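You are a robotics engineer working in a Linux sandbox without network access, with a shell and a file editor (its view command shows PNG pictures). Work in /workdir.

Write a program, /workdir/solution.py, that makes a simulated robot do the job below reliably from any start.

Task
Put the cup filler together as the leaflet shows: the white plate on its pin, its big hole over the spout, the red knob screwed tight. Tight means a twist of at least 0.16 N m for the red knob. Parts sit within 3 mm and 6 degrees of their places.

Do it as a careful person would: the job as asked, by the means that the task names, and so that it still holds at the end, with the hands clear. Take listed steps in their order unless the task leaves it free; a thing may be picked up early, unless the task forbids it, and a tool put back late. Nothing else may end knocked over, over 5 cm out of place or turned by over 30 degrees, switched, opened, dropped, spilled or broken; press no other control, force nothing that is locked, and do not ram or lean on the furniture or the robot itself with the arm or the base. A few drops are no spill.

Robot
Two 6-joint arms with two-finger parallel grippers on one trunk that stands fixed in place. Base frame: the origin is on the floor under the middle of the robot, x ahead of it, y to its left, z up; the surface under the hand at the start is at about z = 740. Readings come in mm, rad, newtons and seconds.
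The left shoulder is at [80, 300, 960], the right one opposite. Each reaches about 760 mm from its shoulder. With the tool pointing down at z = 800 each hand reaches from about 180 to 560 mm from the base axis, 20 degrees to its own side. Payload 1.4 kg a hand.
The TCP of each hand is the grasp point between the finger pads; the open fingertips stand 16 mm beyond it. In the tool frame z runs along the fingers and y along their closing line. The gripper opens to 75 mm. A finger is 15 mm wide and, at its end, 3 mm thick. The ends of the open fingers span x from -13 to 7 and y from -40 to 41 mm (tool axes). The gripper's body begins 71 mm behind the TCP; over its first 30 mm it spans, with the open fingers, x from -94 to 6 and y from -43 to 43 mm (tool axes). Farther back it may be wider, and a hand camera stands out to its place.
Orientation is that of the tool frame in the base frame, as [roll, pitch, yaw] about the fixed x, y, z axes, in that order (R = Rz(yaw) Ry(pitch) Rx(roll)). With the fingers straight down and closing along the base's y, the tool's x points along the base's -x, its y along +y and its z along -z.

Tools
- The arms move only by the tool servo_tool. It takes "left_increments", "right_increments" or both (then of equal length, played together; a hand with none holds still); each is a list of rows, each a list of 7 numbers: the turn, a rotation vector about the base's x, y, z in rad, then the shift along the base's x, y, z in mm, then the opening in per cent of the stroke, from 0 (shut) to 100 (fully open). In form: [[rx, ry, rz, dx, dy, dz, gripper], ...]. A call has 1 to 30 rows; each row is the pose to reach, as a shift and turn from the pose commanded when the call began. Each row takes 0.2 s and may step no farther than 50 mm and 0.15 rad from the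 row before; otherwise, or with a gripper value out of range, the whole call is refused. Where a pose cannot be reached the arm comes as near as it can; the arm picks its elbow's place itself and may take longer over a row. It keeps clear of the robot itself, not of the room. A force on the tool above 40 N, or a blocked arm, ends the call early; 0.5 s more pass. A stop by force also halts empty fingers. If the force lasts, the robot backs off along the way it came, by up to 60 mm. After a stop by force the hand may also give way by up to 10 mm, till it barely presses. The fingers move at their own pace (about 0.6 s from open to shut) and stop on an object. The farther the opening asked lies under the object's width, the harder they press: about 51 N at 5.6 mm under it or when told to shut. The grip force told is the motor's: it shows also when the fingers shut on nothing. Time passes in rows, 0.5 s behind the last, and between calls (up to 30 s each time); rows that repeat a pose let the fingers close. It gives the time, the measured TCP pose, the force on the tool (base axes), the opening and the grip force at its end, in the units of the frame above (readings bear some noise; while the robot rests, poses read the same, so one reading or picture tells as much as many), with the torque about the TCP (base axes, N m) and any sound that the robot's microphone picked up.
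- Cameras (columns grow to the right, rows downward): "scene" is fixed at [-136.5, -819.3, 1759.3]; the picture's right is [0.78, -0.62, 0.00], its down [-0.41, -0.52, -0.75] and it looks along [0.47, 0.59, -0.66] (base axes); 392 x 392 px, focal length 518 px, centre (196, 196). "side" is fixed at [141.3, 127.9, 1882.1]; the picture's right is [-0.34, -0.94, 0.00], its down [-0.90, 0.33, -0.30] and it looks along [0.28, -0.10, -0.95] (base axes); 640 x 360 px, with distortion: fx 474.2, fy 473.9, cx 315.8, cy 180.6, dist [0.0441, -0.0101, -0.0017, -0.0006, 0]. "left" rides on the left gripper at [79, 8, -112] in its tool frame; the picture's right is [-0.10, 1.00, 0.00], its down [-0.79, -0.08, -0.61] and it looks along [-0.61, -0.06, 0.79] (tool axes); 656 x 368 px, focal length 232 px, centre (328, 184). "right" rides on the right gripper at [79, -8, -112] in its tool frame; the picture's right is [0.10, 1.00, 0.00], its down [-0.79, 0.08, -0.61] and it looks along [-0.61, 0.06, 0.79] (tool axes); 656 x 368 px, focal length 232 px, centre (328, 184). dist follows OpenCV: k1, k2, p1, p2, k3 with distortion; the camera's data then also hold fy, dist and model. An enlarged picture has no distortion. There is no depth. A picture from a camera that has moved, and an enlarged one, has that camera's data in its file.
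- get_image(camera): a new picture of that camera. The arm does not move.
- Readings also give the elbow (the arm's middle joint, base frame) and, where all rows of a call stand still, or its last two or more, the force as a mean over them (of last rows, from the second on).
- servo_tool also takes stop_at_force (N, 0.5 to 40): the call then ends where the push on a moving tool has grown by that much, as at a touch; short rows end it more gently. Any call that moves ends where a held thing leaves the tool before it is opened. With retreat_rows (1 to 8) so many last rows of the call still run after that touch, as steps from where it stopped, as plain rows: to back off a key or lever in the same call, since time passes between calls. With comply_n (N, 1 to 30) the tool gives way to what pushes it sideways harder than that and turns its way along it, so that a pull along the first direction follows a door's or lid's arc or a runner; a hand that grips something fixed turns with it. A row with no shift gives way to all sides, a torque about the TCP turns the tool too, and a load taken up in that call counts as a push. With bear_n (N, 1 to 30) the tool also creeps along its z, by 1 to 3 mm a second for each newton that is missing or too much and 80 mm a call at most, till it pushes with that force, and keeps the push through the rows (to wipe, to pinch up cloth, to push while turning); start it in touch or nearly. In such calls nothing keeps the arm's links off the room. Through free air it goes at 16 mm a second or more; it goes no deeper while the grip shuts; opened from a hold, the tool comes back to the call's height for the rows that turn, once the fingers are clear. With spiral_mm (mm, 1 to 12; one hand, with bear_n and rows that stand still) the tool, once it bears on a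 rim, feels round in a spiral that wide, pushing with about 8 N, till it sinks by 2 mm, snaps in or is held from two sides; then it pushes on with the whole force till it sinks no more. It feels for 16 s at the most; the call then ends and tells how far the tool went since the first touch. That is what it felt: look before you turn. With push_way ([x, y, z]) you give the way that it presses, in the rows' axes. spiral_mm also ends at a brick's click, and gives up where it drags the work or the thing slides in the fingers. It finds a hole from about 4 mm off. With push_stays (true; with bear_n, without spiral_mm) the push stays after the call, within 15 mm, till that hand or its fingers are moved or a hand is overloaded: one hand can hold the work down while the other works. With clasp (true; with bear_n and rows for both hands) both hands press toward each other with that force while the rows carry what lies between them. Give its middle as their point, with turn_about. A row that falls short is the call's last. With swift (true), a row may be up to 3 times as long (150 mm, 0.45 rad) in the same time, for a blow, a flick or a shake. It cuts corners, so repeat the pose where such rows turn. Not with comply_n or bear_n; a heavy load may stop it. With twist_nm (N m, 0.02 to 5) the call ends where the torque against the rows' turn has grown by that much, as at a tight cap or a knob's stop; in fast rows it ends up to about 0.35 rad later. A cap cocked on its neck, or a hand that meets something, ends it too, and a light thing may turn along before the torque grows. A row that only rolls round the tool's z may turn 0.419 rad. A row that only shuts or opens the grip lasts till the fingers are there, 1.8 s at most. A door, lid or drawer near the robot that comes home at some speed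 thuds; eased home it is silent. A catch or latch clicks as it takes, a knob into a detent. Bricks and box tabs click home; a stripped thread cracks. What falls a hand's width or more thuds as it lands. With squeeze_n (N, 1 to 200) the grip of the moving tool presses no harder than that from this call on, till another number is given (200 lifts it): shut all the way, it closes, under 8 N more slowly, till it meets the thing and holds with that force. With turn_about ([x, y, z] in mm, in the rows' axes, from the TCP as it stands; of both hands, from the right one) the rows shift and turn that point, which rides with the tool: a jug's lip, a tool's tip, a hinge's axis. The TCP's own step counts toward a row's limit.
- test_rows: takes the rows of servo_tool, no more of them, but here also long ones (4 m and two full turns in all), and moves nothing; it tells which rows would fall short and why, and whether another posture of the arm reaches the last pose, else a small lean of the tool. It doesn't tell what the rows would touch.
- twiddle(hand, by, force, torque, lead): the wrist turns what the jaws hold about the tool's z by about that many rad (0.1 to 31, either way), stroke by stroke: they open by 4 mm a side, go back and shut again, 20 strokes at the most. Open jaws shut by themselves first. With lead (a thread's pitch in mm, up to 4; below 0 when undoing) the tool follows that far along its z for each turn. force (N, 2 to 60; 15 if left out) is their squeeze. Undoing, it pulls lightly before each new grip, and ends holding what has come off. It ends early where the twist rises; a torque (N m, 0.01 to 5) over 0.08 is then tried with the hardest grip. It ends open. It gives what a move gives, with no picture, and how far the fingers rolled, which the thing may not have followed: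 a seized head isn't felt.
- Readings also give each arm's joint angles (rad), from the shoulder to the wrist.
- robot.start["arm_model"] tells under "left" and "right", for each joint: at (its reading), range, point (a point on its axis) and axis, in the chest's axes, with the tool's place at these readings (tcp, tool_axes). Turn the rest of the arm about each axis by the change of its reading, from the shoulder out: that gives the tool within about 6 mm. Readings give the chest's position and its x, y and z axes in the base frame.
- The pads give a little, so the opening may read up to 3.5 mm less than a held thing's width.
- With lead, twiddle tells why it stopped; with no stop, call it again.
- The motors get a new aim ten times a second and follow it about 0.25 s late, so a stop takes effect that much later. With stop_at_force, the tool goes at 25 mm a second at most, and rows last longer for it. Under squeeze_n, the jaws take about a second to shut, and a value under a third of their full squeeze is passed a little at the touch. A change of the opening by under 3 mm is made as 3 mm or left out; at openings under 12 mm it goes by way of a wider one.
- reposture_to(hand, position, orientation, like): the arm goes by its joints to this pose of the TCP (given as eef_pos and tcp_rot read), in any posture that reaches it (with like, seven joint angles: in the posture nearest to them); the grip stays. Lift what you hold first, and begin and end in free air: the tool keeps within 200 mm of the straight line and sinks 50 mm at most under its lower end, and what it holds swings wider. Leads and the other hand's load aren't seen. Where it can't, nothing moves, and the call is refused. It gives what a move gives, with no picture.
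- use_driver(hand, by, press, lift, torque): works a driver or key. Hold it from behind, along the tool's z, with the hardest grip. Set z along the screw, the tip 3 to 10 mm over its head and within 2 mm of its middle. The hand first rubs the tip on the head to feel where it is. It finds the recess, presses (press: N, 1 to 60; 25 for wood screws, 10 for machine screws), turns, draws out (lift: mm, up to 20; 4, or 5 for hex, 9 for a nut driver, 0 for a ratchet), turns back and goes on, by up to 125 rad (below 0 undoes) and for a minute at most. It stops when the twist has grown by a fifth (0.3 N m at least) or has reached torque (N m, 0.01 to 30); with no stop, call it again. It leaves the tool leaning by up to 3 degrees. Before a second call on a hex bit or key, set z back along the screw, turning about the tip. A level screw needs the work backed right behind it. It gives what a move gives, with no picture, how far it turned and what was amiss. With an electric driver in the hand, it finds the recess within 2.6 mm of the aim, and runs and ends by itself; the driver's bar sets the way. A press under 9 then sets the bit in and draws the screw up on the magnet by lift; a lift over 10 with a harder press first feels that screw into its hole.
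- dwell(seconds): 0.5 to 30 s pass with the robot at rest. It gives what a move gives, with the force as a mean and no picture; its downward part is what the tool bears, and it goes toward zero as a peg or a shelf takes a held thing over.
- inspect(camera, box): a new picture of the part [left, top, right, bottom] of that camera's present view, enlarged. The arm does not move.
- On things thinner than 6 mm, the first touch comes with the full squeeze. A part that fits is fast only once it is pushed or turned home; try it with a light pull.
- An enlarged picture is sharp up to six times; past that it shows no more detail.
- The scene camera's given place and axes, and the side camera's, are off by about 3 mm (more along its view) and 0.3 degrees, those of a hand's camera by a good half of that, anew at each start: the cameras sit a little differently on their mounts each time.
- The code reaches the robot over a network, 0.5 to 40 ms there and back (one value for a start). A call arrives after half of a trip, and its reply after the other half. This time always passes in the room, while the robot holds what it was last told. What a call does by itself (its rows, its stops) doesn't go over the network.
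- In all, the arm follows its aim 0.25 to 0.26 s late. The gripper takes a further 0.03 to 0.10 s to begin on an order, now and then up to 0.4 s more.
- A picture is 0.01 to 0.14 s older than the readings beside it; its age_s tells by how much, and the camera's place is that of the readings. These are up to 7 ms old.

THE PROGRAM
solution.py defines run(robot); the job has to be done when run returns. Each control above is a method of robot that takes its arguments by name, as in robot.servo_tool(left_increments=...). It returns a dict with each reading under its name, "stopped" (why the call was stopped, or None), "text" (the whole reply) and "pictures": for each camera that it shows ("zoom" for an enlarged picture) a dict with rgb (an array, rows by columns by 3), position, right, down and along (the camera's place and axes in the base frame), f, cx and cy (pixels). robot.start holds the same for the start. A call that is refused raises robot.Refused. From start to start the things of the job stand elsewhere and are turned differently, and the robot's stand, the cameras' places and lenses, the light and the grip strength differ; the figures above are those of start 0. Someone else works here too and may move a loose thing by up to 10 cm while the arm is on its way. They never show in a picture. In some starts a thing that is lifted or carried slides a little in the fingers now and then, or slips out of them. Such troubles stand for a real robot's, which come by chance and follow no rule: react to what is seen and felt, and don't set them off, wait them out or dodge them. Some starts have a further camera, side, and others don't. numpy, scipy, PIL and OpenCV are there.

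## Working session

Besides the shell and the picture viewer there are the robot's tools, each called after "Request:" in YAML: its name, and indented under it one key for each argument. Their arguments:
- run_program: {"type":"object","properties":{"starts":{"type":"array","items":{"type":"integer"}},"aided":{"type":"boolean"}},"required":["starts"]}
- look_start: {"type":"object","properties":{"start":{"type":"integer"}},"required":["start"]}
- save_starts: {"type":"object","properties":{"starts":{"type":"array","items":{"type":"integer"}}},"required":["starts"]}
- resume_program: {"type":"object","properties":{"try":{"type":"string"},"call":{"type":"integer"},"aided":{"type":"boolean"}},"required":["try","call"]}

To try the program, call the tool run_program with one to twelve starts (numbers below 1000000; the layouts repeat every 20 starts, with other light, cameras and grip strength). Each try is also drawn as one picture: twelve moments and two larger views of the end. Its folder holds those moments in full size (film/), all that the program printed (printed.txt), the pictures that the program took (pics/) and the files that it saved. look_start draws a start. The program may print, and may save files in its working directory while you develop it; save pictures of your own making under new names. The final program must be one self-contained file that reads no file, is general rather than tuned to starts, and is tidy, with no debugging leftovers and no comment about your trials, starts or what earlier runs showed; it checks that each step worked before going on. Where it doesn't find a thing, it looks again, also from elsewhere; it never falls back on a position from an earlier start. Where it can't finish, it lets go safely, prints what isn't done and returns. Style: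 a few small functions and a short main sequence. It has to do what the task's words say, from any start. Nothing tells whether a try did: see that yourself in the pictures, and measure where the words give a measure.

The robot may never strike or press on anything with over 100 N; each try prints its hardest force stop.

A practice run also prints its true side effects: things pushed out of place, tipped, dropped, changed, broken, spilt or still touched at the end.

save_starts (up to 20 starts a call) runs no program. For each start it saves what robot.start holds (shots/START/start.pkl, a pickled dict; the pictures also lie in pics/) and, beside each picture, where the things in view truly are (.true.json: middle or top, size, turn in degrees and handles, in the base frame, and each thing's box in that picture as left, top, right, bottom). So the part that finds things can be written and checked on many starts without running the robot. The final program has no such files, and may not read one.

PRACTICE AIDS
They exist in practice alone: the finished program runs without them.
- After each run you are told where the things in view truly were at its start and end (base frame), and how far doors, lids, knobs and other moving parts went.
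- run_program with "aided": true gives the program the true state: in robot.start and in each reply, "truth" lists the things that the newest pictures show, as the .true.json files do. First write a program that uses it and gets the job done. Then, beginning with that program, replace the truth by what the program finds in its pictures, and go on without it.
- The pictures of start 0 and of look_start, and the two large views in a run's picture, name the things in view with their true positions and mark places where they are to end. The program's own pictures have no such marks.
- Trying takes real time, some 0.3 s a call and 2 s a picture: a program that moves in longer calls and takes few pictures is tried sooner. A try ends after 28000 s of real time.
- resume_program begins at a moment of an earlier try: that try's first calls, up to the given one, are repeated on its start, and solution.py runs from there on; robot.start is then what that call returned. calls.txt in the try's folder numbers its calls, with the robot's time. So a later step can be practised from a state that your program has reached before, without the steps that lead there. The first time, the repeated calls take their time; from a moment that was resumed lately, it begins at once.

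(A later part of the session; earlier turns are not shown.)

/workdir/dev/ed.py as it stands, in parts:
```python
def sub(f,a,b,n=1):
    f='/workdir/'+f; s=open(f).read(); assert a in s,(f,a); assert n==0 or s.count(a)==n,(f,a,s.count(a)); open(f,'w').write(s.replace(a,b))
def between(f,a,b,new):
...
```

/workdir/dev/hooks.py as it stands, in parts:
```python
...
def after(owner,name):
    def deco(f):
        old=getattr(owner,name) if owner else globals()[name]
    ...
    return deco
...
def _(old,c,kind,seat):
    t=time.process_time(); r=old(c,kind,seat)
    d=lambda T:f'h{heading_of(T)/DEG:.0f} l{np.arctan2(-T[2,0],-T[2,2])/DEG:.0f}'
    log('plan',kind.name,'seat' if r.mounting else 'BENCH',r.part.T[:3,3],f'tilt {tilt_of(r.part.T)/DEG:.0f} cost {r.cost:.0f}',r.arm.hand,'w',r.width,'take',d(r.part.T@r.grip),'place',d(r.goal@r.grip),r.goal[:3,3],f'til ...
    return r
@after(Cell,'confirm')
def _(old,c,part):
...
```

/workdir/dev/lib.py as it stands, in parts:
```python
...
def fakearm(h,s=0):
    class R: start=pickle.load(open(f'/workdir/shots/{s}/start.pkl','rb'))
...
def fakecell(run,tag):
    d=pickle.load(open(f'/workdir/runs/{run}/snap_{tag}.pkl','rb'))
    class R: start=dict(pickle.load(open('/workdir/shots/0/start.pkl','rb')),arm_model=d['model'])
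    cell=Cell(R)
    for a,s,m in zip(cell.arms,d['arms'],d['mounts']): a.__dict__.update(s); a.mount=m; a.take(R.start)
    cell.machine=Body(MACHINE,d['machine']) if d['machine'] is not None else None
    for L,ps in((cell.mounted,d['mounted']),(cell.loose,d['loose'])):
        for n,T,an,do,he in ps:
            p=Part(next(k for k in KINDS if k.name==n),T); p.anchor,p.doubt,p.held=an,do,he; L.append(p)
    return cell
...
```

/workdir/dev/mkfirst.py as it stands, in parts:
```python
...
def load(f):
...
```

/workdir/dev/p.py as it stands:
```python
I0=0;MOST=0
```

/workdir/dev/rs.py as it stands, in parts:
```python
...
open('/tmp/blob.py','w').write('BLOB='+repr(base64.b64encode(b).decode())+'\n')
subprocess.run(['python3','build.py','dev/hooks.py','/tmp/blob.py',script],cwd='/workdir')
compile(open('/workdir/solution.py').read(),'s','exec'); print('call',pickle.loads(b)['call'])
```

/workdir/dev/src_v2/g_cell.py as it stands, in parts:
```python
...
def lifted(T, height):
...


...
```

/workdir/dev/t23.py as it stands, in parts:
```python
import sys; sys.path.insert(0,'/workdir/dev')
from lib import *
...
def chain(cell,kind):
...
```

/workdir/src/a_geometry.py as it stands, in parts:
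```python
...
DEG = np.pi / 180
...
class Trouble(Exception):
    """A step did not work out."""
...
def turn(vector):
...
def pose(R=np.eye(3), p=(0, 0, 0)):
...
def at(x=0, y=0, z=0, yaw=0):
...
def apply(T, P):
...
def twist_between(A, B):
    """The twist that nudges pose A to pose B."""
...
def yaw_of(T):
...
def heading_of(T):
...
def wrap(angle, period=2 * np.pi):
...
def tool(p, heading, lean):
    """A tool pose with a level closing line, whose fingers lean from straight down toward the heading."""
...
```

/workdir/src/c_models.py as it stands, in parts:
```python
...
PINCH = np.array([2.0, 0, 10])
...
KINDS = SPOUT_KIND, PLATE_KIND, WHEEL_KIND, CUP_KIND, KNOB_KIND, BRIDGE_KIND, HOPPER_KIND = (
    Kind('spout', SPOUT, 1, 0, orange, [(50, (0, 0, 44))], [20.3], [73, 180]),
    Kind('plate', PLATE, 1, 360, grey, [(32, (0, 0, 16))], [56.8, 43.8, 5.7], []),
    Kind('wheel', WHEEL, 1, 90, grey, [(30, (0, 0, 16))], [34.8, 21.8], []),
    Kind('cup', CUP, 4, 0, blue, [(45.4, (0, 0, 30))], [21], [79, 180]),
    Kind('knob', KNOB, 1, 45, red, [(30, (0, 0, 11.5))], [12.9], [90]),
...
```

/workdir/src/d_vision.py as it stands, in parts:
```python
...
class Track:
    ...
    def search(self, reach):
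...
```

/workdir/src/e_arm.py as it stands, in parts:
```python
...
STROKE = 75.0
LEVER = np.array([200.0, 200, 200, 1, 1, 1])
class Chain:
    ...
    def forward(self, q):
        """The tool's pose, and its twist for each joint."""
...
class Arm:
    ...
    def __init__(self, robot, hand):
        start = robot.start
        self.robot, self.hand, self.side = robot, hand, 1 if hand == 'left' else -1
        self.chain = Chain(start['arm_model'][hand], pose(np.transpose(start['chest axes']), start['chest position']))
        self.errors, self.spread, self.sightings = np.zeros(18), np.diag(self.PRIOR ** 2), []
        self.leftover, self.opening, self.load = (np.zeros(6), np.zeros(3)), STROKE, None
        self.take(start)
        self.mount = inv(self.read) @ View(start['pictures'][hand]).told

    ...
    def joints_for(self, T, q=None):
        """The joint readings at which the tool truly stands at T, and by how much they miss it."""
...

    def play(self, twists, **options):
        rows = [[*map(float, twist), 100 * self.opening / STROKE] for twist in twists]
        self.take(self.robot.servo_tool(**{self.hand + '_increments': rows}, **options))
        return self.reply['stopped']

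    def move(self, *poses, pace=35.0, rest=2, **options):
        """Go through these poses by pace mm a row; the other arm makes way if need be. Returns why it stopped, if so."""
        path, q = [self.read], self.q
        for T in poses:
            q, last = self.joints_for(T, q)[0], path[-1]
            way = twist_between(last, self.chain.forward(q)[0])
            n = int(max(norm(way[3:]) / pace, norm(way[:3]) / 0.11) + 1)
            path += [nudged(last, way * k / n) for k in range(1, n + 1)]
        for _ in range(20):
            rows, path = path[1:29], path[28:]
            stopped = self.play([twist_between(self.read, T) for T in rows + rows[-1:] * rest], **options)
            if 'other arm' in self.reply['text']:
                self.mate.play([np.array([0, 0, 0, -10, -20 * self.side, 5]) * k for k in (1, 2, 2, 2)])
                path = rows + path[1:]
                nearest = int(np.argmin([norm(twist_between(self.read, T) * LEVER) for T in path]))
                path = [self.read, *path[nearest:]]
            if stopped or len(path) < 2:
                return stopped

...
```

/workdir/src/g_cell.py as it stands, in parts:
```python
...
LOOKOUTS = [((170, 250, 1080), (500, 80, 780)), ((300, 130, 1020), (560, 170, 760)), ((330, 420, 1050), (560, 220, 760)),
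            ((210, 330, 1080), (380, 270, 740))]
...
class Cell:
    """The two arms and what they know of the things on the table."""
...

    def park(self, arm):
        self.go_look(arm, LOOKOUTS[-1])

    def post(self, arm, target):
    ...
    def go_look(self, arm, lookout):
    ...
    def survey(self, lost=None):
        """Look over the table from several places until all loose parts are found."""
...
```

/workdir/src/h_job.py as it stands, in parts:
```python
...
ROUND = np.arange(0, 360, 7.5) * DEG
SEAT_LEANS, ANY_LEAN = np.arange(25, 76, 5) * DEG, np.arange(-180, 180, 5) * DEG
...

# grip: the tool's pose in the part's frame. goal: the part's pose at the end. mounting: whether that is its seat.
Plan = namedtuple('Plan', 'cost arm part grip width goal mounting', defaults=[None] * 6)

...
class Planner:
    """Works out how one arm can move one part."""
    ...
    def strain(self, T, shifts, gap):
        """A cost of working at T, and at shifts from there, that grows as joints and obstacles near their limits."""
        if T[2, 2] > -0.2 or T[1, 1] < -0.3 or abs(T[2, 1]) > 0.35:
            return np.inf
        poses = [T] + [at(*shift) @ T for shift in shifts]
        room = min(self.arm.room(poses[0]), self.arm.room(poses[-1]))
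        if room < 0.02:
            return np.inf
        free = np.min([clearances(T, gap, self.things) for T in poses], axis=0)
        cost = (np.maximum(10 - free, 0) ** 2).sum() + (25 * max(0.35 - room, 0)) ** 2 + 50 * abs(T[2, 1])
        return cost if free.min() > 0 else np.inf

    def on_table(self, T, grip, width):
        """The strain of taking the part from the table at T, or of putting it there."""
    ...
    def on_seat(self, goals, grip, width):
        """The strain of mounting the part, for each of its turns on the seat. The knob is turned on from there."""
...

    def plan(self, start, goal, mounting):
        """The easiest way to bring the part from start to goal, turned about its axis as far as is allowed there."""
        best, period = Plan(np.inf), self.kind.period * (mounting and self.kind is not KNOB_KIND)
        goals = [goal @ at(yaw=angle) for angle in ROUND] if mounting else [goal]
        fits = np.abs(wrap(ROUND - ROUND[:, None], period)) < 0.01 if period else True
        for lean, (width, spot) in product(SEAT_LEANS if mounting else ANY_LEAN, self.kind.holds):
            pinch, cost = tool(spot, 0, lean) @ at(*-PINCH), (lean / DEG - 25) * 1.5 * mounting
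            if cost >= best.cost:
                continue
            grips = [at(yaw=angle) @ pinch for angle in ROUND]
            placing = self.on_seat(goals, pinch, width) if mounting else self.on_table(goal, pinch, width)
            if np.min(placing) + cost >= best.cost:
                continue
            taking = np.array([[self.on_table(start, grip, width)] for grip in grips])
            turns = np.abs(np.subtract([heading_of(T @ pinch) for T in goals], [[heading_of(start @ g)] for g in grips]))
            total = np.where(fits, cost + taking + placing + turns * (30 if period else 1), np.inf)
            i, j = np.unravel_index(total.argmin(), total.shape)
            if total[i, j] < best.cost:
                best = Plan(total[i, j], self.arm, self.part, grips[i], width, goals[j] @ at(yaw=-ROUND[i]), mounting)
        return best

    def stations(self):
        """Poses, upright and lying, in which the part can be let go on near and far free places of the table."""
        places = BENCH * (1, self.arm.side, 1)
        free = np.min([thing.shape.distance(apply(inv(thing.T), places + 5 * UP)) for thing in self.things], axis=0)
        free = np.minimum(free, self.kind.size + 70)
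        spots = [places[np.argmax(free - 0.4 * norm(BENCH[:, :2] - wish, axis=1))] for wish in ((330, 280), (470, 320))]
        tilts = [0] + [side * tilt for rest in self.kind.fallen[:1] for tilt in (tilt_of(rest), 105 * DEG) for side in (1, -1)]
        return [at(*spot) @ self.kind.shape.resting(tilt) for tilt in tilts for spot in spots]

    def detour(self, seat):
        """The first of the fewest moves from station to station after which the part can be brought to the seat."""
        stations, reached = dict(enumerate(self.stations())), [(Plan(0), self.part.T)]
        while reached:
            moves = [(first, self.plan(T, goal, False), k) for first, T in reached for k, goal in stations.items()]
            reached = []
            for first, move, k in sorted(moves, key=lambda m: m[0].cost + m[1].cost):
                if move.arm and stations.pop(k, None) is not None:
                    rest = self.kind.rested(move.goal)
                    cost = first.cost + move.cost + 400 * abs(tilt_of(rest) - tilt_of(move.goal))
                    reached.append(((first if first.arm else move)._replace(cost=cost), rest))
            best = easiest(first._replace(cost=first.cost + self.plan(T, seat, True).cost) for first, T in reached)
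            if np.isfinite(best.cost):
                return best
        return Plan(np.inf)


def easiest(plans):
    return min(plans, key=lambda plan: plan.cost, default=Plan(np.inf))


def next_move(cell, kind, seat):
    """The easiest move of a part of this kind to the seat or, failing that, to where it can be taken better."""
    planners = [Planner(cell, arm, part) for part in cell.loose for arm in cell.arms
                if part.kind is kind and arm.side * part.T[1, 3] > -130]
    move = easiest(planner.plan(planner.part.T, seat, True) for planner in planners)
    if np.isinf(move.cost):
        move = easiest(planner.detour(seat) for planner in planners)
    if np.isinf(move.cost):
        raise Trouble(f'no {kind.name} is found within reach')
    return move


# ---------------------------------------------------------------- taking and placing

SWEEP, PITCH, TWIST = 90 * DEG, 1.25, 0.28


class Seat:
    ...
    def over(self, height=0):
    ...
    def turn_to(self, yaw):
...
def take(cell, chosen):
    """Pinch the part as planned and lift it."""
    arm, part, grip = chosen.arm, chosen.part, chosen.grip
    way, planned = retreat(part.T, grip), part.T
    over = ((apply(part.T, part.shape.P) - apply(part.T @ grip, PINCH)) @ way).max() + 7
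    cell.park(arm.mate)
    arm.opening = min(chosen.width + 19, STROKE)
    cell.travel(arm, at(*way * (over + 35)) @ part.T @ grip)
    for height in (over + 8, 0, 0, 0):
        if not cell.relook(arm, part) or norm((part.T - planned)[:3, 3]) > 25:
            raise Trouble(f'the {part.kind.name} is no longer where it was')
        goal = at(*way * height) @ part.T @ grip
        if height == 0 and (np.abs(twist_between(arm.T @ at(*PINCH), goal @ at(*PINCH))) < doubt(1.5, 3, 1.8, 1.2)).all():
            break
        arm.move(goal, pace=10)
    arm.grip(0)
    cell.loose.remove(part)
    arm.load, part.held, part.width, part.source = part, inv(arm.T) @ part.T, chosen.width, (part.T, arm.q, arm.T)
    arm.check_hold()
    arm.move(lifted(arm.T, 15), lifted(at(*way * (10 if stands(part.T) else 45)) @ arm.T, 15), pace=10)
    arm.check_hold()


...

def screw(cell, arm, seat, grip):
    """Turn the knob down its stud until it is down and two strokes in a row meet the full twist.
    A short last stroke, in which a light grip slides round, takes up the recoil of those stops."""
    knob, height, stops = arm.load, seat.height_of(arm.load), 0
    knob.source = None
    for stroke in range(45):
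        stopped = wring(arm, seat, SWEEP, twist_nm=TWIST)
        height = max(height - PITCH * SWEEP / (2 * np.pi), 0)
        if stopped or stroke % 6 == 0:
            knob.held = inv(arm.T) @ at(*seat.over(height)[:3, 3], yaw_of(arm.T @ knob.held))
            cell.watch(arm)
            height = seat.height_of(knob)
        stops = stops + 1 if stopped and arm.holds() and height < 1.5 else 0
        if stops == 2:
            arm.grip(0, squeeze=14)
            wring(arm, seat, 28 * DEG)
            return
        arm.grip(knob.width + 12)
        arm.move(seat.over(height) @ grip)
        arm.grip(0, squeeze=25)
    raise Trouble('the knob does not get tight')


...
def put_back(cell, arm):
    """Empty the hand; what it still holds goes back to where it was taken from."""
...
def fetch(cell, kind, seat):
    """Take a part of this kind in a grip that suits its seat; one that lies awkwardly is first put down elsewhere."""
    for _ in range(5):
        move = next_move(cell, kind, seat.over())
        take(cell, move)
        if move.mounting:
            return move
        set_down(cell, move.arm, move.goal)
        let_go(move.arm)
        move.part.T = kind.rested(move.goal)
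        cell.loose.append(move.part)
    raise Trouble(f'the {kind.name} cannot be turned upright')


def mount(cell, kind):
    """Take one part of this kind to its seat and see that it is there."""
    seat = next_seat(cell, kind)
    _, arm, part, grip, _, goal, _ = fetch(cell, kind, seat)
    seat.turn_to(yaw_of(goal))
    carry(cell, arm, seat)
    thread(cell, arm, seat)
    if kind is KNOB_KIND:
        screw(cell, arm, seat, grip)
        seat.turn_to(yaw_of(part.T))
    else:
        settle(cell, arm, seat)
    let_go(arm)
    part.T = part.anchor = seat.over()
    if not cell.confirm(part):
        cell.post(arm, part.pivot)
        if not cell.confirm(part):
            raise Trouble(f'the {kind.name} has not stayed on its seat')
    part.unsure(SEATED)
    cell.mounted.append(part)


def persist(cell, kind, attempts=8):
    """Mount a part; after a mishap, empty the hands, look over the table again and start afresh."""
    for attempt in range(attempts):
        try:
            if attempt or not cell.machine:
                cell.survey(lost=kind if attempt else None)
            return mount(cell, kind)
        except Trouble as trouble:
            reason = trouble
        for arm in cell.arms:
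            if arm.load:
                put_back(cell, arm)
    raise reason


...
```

Request:
run_program:
  starts: [0]
  aided: true

```text
start 0: the program ran to its end; ended at 22 s after 700 calls; force stops 0; side effects: none; picture: runs/024_start0/film.png
truly, at the start (base frame, mm): orange spout middle [453.0, 249.0, 768.0], turned -100.0 degrees; white slide plate middle [600.0, 279.0, 751.0], turned -81.0 degrees; cup wheel middle [559.0, -193.0, 751.0], turned -91.0 degrees; blue dosing cup middle [426.0, -93.0, 758.0], turned -121.0 degrees; blue dosing cup middle [433.0, -192.0, 758.0], turned -78.0 degrees; blue dosing cup middle [413.0, -316.0, 758.0], turned -74.0 degrees; blue dosing cup middle [503.0, -333.0, 758.0], turned -113.0 degrees; black bridge middle [549.0, 451.0, 752.0], turned 18.0 degrees; steel hopper middle [614.0, -349.0, 786.0], turned -81.0 degrees; red knob middle [353.0, 178.0, 750.0], turned -96.0 degrees; blue clamp frame middle [555.0, -540.0, 758.0], turned -90.0 degrees; thumb nut middle [455.0, -580.0, 746.0], turned -90.0 degrees; frame rest middle [555.0, -540.0, 748.0], turned -90.0 degrees
truly, at the end (base frame, mm): orange spout middle [453.0, 249.0, 768.0], turned -100.0 degrees; white slide plate middle [600.0, 279.0, 751.0], turned -81.0 degrees; cup wheel middle [559.0, -193.0, 751.0], turned -91.0 degrees; blue dosing cup middle [426.0, -93.0, 758.0], turned -121.0 degrees; blue dosing cup middle [433.0, -192.0, 758.0], turned -78.0 degrees; blue dosing cup middle [413.0, -316.0, 758.0], turned -74.0 degrees; blue dosing cup middle [503.0, -333.0, 758.0], turned -113.0 degrees; black bridge middle [549.0, 451.0, 752.0], turned 18.0 degrees; steel hopper middle [614.0, -349.0, 786.0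], turned -81.0 degrees; red knob middle [353.0, 178.0, 750.0], turned -96.0 degrees; blue clamp frame middle [555.0, -540.0, 758.0], turned -90.0 degrees; thumb nut middle [455.0, -580.0, 746.0], turned -90.0 degrees; frame rest middle [555.0, -540.0, 748.0], turned -90.0 degrees
 [353.0, 178.0, 750.0], 'size': [32.0, 32.0, 20.0], 'yaw': -96.0, 'tilt': 0, 'foot_top_z': [740.0, 760.0]}, {'name': 'blue clamp frame', 'centre': [555.0, -540.0, 758.0], 'size': [208.0, 42.0, 5.0], 'yaw': -90.0, 'tilt': 0, 'foot_top_z': [756.0, 761.0]}, {'name': 'thumb nut', 'centre': [455.0, -580.0, 746.0], 'size': [28.0, 28.0, 12.0], 'yaw': -90.0, 'tilt': 0, 'foot_top_z': [740.0, 752.0]}, {'name': 'frame rest', 'centre': [555.0, -540.0, 748.0], 'size': [160.0, 60.0, 16.0], 'yaw': -90.0, 'tilt': 0, 'foot_top_z': [740.0, 756.0]}]}
{'stopped': None, 'text': 'every row is in reach', 'every row is in reach': '', 'truth': [{'name': 'orange spout', 'centre': [453.0, 249.0, 768.0], 'size': [51.0, 51.0, 57.0], 'yaw': -100.0, 'tilt': 0, 'foot_top_z': [740.0, 797.0]}, {'name': 'white slide plate', 'centre': [600.0, 279.0, 751.0], 'size': [152.0, 152.0, 22.0], 'yaw': -81.0, 'tilt': 0, 'foot_top_z': [740.0, 762.0]}, {'name': 'cup wheel', 'centre': [559.0, -193.0, 751.0], 'size': [152.0, 152.0, 22.0], 'yaw': -91.0, 'tilt': 0, 'foot_top_z': [740.0, 762.0]}, {'name': 'blue dosing cup', 'centre': [426.0, -93.0, 758.0], 'size': [46.0, 46.0, 37.0], 'yaw': -121.0, 'tilt': 0, 'foot_top_z': [740.0, 777.0]}, {'name': 'blue dosing cup', 'centre': [433.0, -192.0, 758.0], 'size': [46.0, 46.0, 37.0], 'yaw': -78.0, 'tilt': 0, 'foot_top_z': [740.0, 777.0]}, {'name': 'blue dosing cup', 'centre': [413.0, -316.0, 758.0], 'size': [46.0, 46.0, 37.0], 'yaw': -74.0, 'tilt': 0, 'foot_top_z': [740.0, 777.0]}, {'name': 'blue dosing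 cup', 'centre': [503.0, -333.0, 758.0], 'size': [46.0, 46.0, 37.0], 'yaw': -113.0, 'tilt': 0, 'foot_top_z': [740.0, 777.0]}, {'name': 'black bridge', 'centre': [549.0, 451.0, 752.0], 'size': [223.0, 56.0, 24.0], 'yaw': 18.0, 'tilt': 0, 'foot_top_z': [740.0, 764.0]}, {'name': 'steel hopper', 'centre': [614.0, -349.0, 786.0], 'size': [97.0, 95.0, 92.0], 'yaw': -81.0, 'tilt': 0, 'foot_top_z': [740.0, 832.0]}, {'name': 'red knob', 'centre': [353.0, 178.0, 750.0], 'size': [32.0, 32.0, 20.0], 'yaw': -96.0, 'tilt': 0, 'foot_top_z': [740.0, 760.0]}, {'name': 'blue clamp frame', 'centre': [555.0, -540.0, 758.0], 'size': [208.0, 42.0, 5.0], 'yaw': -90.0, 'tilt': 0, 'foot_top_z': [756.0, 761.0]}, {'name': 'thumb nut', 'centre': [455.0, -580.0, 746.0], 'size': [28.0, 28.0, 12.0], 'yaw': -90.0, 'tilt': 0, 'foot_top_z': [740.0, 752.0]}, {'name': 'frame rest', 'centre': [555.0, -540.0, 748.0], 'size': [160.0, 60.0, 16.0], 'yaw': -90.0, 'tilt': 0, 'foot_top_z': [740.0, 756.0]}]}
```

```bash
cd /workdir && cat > dev/t25.py <<'E'
import sys; sys.path.insert(0,'/workdir/dev')
from lib import *
import re,collections
D=pickle.load(open('runs/024_start0/body.pkl','rb'))
print(collections.Counter(re.sub(r'[\d.]+','N',t)[:150] for *_,t in D).most_common(8))
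arms={h:fakearm(h) for h in('left','right')}
def pts(ch,q):
    T=ch.chest; P=[]
    for axis,point,angle in zip(ch.axes,ch.points,q-ch.rest):
        P.append(apply(T,point)); R=turn(axis*angle); T=T@pose(R,point-R@point)
    return np.array(P+[(T@ch.tcp)[:3,3]])
X=[];y=[];sh=[]
for h,T,q,t in D:
    if 'other arm' in t and 'body' not in t: continue
    P=pts(arms[h].chain,q)*(1,arms[h].side,1); X.append(P); y.append('body' in t); m=re.search(r'short by ([\d.]+)',t); sh.append(float(m[1]) if m else 0)
X=np.array(X);y=np.array(y); print(len(y),y.sum())
t=np.linspace(0,1,9)[:,None]
def best(f):
    o=np.argsort(f); e=[(y[o][k:].sum()+(~y[o][:k]).sum()) for k in range(len(y))]; k=np.argmin(e); return e[k],f[o][k],f[y].max(),f[~y].min()
for name,segs in dict(upper=[(1,2)],fore=[(2,3)],wrist=[(3,4),(4,5)],hand=[(5,6)],all=[(1,2),(2,3),(3,4),(4,5),(5,6)]).items():
    S=np.concatenate([X[:,a][:,None]*(1-t)+X[:,b][:,None]*t for a,b in segs],1)
    res=[]
    for hy in(0,50,100,150,200,250,300):
      for x0 in(-100,0,50):
        for top in(900,950,1000,1050,1100,1200,1400):
            f=np.sqrt((S[...,0]-x0)**2+np.maximum(np.abs(S[...,1])-hy,0)**2+np.maximum(S[...,2]-top,0)**2).min(1); res.append((*best(f),hy,x0,top))
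    print(name,np.array(sorted(res)[:3]))
print(X[y][:8].round())
E
python3 dev/t25.py
```

```text
[('every row is in reach', 627), ("right hand would fall short: row N (row N: the arm would meet the robot's body; short by N mm and N rad; no clear posture reaches the last pose from h", 25), ("left hand would fall short: row N (row N: the arm would meet the robot's body; short by N mm and N rad; no clear posture reaches the last pose from he", 15), ('right hand would fall short: row N (row N: joint N at its end (N is at the shoulder); short by N mm and N rad; another posture of the arm reaches the ', 13), ('left hand would fall short: row N (row N: joint N at its end (N is at the shoulder); short by N mm and N rad; another posture of the arm reaches the l', 9), ('left hand would fall short: row N, N (row N: joint N at its end (N is at the shoulder); short by N mm and N rad; another posture of the arm reaches th', 6), ('right hand would fall short: row N, N (row N: joint N at its end (N is at the shoulder); short by N mm and N rad; another posture of the arm reaches t', 5)]
700 40
upper [[  31.     41.48   95.4    41.48  200.     50.   1050.  ]
 [  31.     47.49   95.07   27.21  200.     50.   1200.  ]
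 [  31.     57.88  143.6    57.88  150.     50.   1100.  ]]
fore [[  17.    179.96  219.43  155.46  100.      0.   1000.  ]
 [  18.    295.12  333.77  265.69   50.   -100.    950.  ]
 [  18.    314.37  349.17  269.54   50.   -100.    900.  ]]
wrist [[ 20.   177.45 235.45 129.36  50.    50.   900.  ]
 [ 20.   182.34 202.97 117.4  100.    50.   900.  ]
 [ 21.   152.04 192.74 111.2  100.    50.   950.  ]]
hand [[ 16.   183.39 202.97 155.23 100.    50.   900.  ]
 [ 17.   166.23 194.72 152.31 250.    50.   900.  ]
 [ 17.   166.23 194.72 152.31 300.    50.   900.  ]]
all [[ 20.   171.89 235.35 129.36  50.    50.   900.  ]
 [ 21.   221.97 306.03 193.87   0.     0.   900.  ]
 [ 22.   179.01 269.83 148.02   0.    50.   900.  ]]
[[[  60.  300.  919.]
  [  75.  287.  960.]
  [  79.  284. 1224.]
  [ 172.  205. 1003.]
  [ 233.  153.  978.]
  [ 237.  166.  927.]
  [ 303.  151.  806.]]

 [[  60.  300.  919.]
  [  73.  285.  960.]
  [  65.  293. 1224.]
  [ 151.  192. 1009.]
  [ 204.  129.  995.]
  [ 220.  147.  948.]
  [ 317.  146.  849.]]

 [[  60.  300.  919.]
  [  65.  281.  960.]
  [ 102.  138. 1179.]
  [ 150.  -48. 1016.]
  [ 170. -124.  984.]
  [ 189. -105.  938.]
  [ 262. -136.  825.]]

 [[  60.  300.  919.]
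  [  68.  282.  960.]
  [ 119.  164. 1191.]
  [ 191.   -3. 1016.]
  [ 216.  -59.  959.]
  [ 219.  -28.  916.]
  [ 252.  -33.  782.]]

 [[  60.  300.  919.]
  [  73.  285.  960.]
  [ 121.  227. 1213.]
  [ 146.  198.  964.]
  [ 199.  134.  954.]
  [ 200.  126.  902.]
  [ 244.   56.  791.]]

 [[  60.  300.  919.]
  [  71.  283.  960.]
  [ 107.  226. 1215.]
  [ 179.  110. 1003.]
  [ 213.   58.  947.]
  [ 212.   88.  903.]
  [ 244.   87.  769.]]

 [[  60.  300.  919.]
  [  69.  282.  960.]
  [ 118.  189. 1202.]
  [ 191.   49. 1006.]
  [ 213.    7.  937.]
  [ 213.   47.  902.]
  [ 244.   57.  768.]]

 [[  60.  300.  919.]
  [  70.  283.  960.]
  [ 114.  205. 1208.]
  [ 213.   32. 1055.]
  [ 234.   -5.  982.]
  [ 235.   41.  954.]
  [ 285.   67.  828.]]]
```

```bash
cd /workdir && cat > /tmp/e.py <<'E'
import sys; sys.path.insert(0,'/workdir/dev')
from ed import *
between('src/h_job.py','    def plan(self, start','    def stations','''    def plans(self, start, goal, mounting):
        """The ways to bring the part from start to goal, turned about its axis as far as is allowed there."""
        period = self.kind.period * (mounting and self.kind is not KNOB_KIND)
        goals = [goal @ at(yaw=angle) for angle in ROUND] if mounting else [goal]
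        for lean, (width, spot) in product(SEAT_LEANS if mounting else ANY_LEAN, self.kind.holds):
            pinch = tool(spot, 0, lean) @ at(*-PINCH)
            placing = self.on_seat(goals, pinch, width) if mounting else self.on_table(goal, pinch, width)
            headings = np.array([heading_of(T @ pinch) for T in goals])
            for angle in ROUND if np.isfinite(placing).any() else ():
                grip = at(yaw=angle) @ pinch
                costs = placing + np.abs(headings - heading_of(start @ grip)) * (30 if period else 1)
                if period:
                    costs[np.abs(wrap(ROUND - angle, period)) > 0.01] = np.inf
                cost = costs.min() + self.on_table(start, grip, width) + (lean / DEG - 25) * 1.5 * mounting
                if np.isfinite(cost):
                    yield Plan(cost, self.arm, self.part, grip, width, start, goals[costs.argmin()] @ at(yaw=-angle), mounting)

''')
sub('src/h_job.py',"self.plan(T, goal, False), k)","easiest(self.plans(T, goal, False)), k)")
sub('src/h_job.py',"""            best = easiest(first._replace(cost=first.cost + self.plan(T, seat, True).cost) for first, T in reached)
            if np.isfinite(best.cost):
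""","""            best = easiest(first._replace(cost=first.cost + easiest(self.plans(T, seat, True)).cost) for first, T in reached)
            if best.arm:
""")
between('src/h_job.py','def easiest','# ---------------------------------------------------------------- taking and placing','''def easiest(plans):
    """The easiest of the plans in which the arm keeps away from the robot's body."""
    for plan in sorted((plan for plan in plans if np.isfinite(plan.cost)), key=lambda plan: plan.cost):
        a, b = plan.start @ plan.grip, plan.goal @ plan.grip
        if not plan.arm.nears_body(lifted(a, 100), a, lifted(a, 100), lifted(b, 50), b):
            return plan
    return Plan(np.inf)


def next_move(cell, kind, seat):
    """The easiest move of a part of this kind to the seat or, failing that, to where it can be taken better."""
    planners = [Planner(cell, arm, part) for part in cell.loose for arm in cell.arms
                if part.kind is kind and arm.side * part.T[1, 3] > -130]
    move = easiest(plan for planner in planners for plan in planner.plans(planner.part.T, seat, True))
    move = move if move.arm else easiest(planner.detour(seat) for planner in planners)
    if not move.arm:
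        raise Trouble(f'no {kind.name} is found within reach')
    return move


''')
sub('src/h_job.py',"""# grip: the tool's pose in the part's frame. goal: the part's pose at the end. mounting: whether that is its seat.
Plan = namedtuple('Plan', 'cost arm part grip width goal mounting', defaults=[None] * 6)""","""# grip: the tool's pose in the part's frame. start, goal: the part's poses. mounting: whether the goal is its seat.
Plan = namedtuple('Plan', 'cost arm part grip width start goal mounting', defaults=[None] * 7)""")
sub('src/h_job.py','''    _, arm, part, grip, _, goal, _ = fetch(cell, kind, seat)
    seat.turn_to(yaw_of(goal))
''','''    move = fetch(cell, kind, seat)
    arm, part = move.arm, move.part
    seat.turn_to(yaw_of(move.goal))
''')
sub('src/h_job.py','screw(cell, arm, seat, grip)\n        seat','screw(cell, arm, seat, move.grip)\n        seat')
sub('src/h_job.py','''        move = next_move(cell, kind, seat.over())
''','''        cell.park(*cell.arms)
        move = next_move(cell, kind, seat.over())
''')
sub('src/h_job.py','''    cell.park(arm.mate)
''','')
sub('src/h_job.py','''        for arm in cell.arms:
            cell.park(arm)
''','''        cell.park(*cell.arms)
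''')
sub('src/g_cell.py','''    def park(self, arm):
        self.go_look(arm, LOOKOUTS[-1])
''','''    def park(self, *arms):
        """Take the hands out of the way, the outer one first."""
        for arm in sorted(arms, key=lambda arm: -arm.side * arm.T[1, 3]):
            self.go_look(arm, LOOKOUTS[-1])
''')
sub('src/h_job.py','''        cost = (np.maximum(10 - free, 0) ** 2).sum() + (25 * max(0.35 - room, 0)) ** 2 + 50 * abs(T[2, 1])
''','''        cost = (np.maximum(10 - free, 0) ** 2).sum() + (25 * max(0.35 - room, 0)) ** 2 + 50 * abs(T[2, 1])
        cost += 60 * sum(norm(twist_between(T, failed) * LEVER) < 90 for failed in self.arm.mishaps)
''')
sub('src/h_job.py','''        for arm in cell.arms:
            if arm.load:
''','''        for arm in cell.arms:
            arm.mishaps.append(arm.T)
            if arm.load:
''')
sub('src/e_arm.py','''STROKE, None
''','''STROKE, None
        self.mishaps = []
''')
sub('src/e_arm.py','''    def play(self, twists, **options):
        rows = [[*map(float, twist), 100 * self.opening / STROKE] for twist in twists]
        self.take(self.robot.servo_tool(**{self.hand + '_increments': rows}, **options))
''','''    def rows(self, twists):
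        return {self.hand + '_increments': [[*map(float, twist), 100 * self.opening / STROKE] for twist in twists]}

    def nears_body(self, *poses):
        """Whether the way through these poses has less than 20 mm to spare before the robot's body."""
        joints = (self.joints_for(at(x=-20) @ T, self.chain.rest)[0] for T in poses)
        return 'body' in self.robot.test_rows(**self.rows(twist_between(self.read, self.chain.forward(q)[0]) for q in joints))['text']

    def play(self, twists, **options):
        self.take(self.robot.servo_tool(**self.rows(twists), **options))
''')
sub('dev/lib.py',"    cell=Cell(R)\n","    R.test_rows=lambda **k:dict(text='')\n    cell=Cell(R)\n")
sub('dev/hooks.py',"t=time.process_time(); r=old(c,kind,seat)","t=time.process_time(); n=_calls[0]; r=old(c,kind,seat)")
sub('dev/hooks.py',"{time.process_time()-t:.1f}s')\n    return r\n@after(Cell,'confirm')","{time.process_time()-t:.1f}s {_calls[0]-n} tests')\n    return r\n@after(Cell,'confirm')")
E
python3 /tmp/e.py; export OMP_NUM_THREADS=1 OPENBLAS_NUM_THREADS=1; (python3 dev/t23.py 0 > /tmp/o0 2>&1 &  python3 dev/t23.py 1 > /tmp/o1 2>&1; wait); cat /tmp/o0 /tmp/o1; cat runs/023_start115/calls.txt | sed -n 1,5p; cat dev/rs.py dev/go.py
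```

```text
120/s88 spout [(array([477., 102., 770.]), array([-0.04,  0.96,  0.27]))]
    SEAT cost 17 left w50 take h93 l-39 place h18 l35 [487.  34.] tilt 0 5s
124/s634 cup [(array([ 454., -103.,  761.]), array([-0.06, -0.98,  0.18]))]
    SEAT cost 75 right w45.4 take h-93 l-35 place h28 l45 [522. -16.] tilt 0 5s
127/s437 cup [(array([515., -39., 771.]), array([ 0.62, -0.77,  0.18]))]
    NONE 13s
128/s88 spout [(array([387., 118., 763.]), array([-0.96,  0.01,  0.29]))]
    bench cost 2 left w50 take h-1 l48 place h-0 l-25 [320. 280.] tilt 0 32s
    SEAT cost 0 left w50 take h7 l25 place h-1 l25 [495.  40.] tilt 0 3s
133/s506 cup [(array([ 486., -254.,  761.]), array([-0.75,  0.63,  0.2 ]))]
    bench cost 64 right w45.4 take h-40 l49 place h-0 l-30 [ 320. -280.] tilt 0 17s
    SEAT cost 52 right w45.4 take h60 l35 place h59 l35 [529. -17.] tilt 0 3s
122/s509 knob [(array([456., 142., 756.]), array([-0.,  0.,  1.]))]
    SEAT cost 101 left w30 take h-64 l40 place h7 l40 [521.  29.] tilt 0 3s
126/s748 hopper [(array([661., -95., 779.]), array([0.69, 0.58, 0.43]))]
    bench cost 131 right w52.4 take h46 l41 place h-0 l39 [ 278. -280.] tilt 66 65s
    SEAT cost 45 right w6.5 take h-0 l-11 place h0 l55 [580.  34.] tilt 0 8s
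127/s557 cup [(array([548., -67., 769.]), array([-0.06,  0.98,  0.19])), (array([ 423., -293.,  762.]), array([-0.87, -0.34,  0.36]))]
    bench cost 127 right w45.4 take h22 l49 place h-0 l-20 [ 320. -280.] tilt 0 35s
    SEAT cost 124 right w45.4 take h60 l45 place h52 l45 [542.  78.] tilt 0 8s
129/s334 cup [(array([ 547., -270.,  759.]), array([-0.02, -0.01, -1.  ]))]
    bench cost 406 right w45.4 take h101 l-30 place h-0 l45 [ 302. -280.] tilt 105 21s
    SEAT cost 95 right w45.4 take h-0 l-19 place h-1 l60 [579.  36.] tilt 0 2s
1 3.6 s servo_tool
2 3.6 s get_image
3 8.5 s servo_tool
4 12.0 s servo_tool
5 12.1 s get_image
# rs.py RUN SNAP script: build a resume program with that snapshot
import sys,base64,subprocess,pickle
run,tag,script=sys.argv[1:4]; b=open(f'/workdir/runs/{run}/snap_{tag}.pkl','rb').read()
open('/tmp/blob.py','w').write('BLOB='+repr(base64.b64encode(b).decode())+'\n')
subprocess.run(['python3','build.py','dev/hooks.py','/tmp/blob.py',script],cwd='/workdir')
compile(open('/workdir/solution.py').read(),'s','exec'); print('call',pickle.loads(b)['call'])
def run(robot):
    try:
        cell=restore(robot,BLOB)
        todo=[k for k in KINDS for _ in range(cell.wanted(k))]
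        for k in todo[:globals().get('STEPS',99)]: persist(cell,k)
        for a in cell.arms: cell.park(a)
    except Exception: log(traceback.format_exc()); print(traceback.format_exc()[-300:])
```

```bash
cd /workdir && cat > /tmp/e.py <<'E'
import sys; sys.path.insert(0,'/workdir/dev')
from ed import *
sub('src/h_job.py','''        arm.move(goal, pace=10)
    arm.grip(0)
''','''        arm.move(goal, pace=10)
        if norm((goal - arm.T)[:3, 3]) > 12:
            raise Trouble(f'the {arm.hand} hand does not get to the {part.kind.name}')
    arm.grip(0)
''')
between('src/h_job.py','def persist(',None,'''def empty_hands(cell):
    for arm in cell.arms:
        if arm.load:
            put_back(cell, arm)


def persist(cell, kind, attempts=8):
    """Mount a part; after a mishap, empty the hands, look over the table again and start afresh."""
    for attempt in range(attempts):
        try:
            if attempt or not cell.machine:
                cell.survey(lost=kind if attempt else None)
            return mount(cell, kind)
        except Trouble as trouble:
            reason = trouble
        for arm in cell.arms:
            arm.mishaps.append(arm.T)
        empty_hands(cell)
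    raise reason


def run(robot):
    cell = Cell(robot)
    todo = [kind for kind in KINDS for _ in range(kind.count)]
    try:
        while todo:
            persist(cell, todo[0])
            del todo[0]
    except (Trouble, robot.Refused) as trouble:
        print(f'Stopped: {trouble}. Not mounted: {", ".join(kind.name for kind in todo)}.')
    with suppress(Trouble, robot.Refused):
        empty_hands(cell)
        cell.park(*cell.arms)
''')
E
python3 /tmp/e.py; printf 'WHEN=(.1,.5);MOST=2\n' > dev/p.py; python3 build.py dev/hooks.py dev/p.py dev/drop.py
```

```text
(no output)
```

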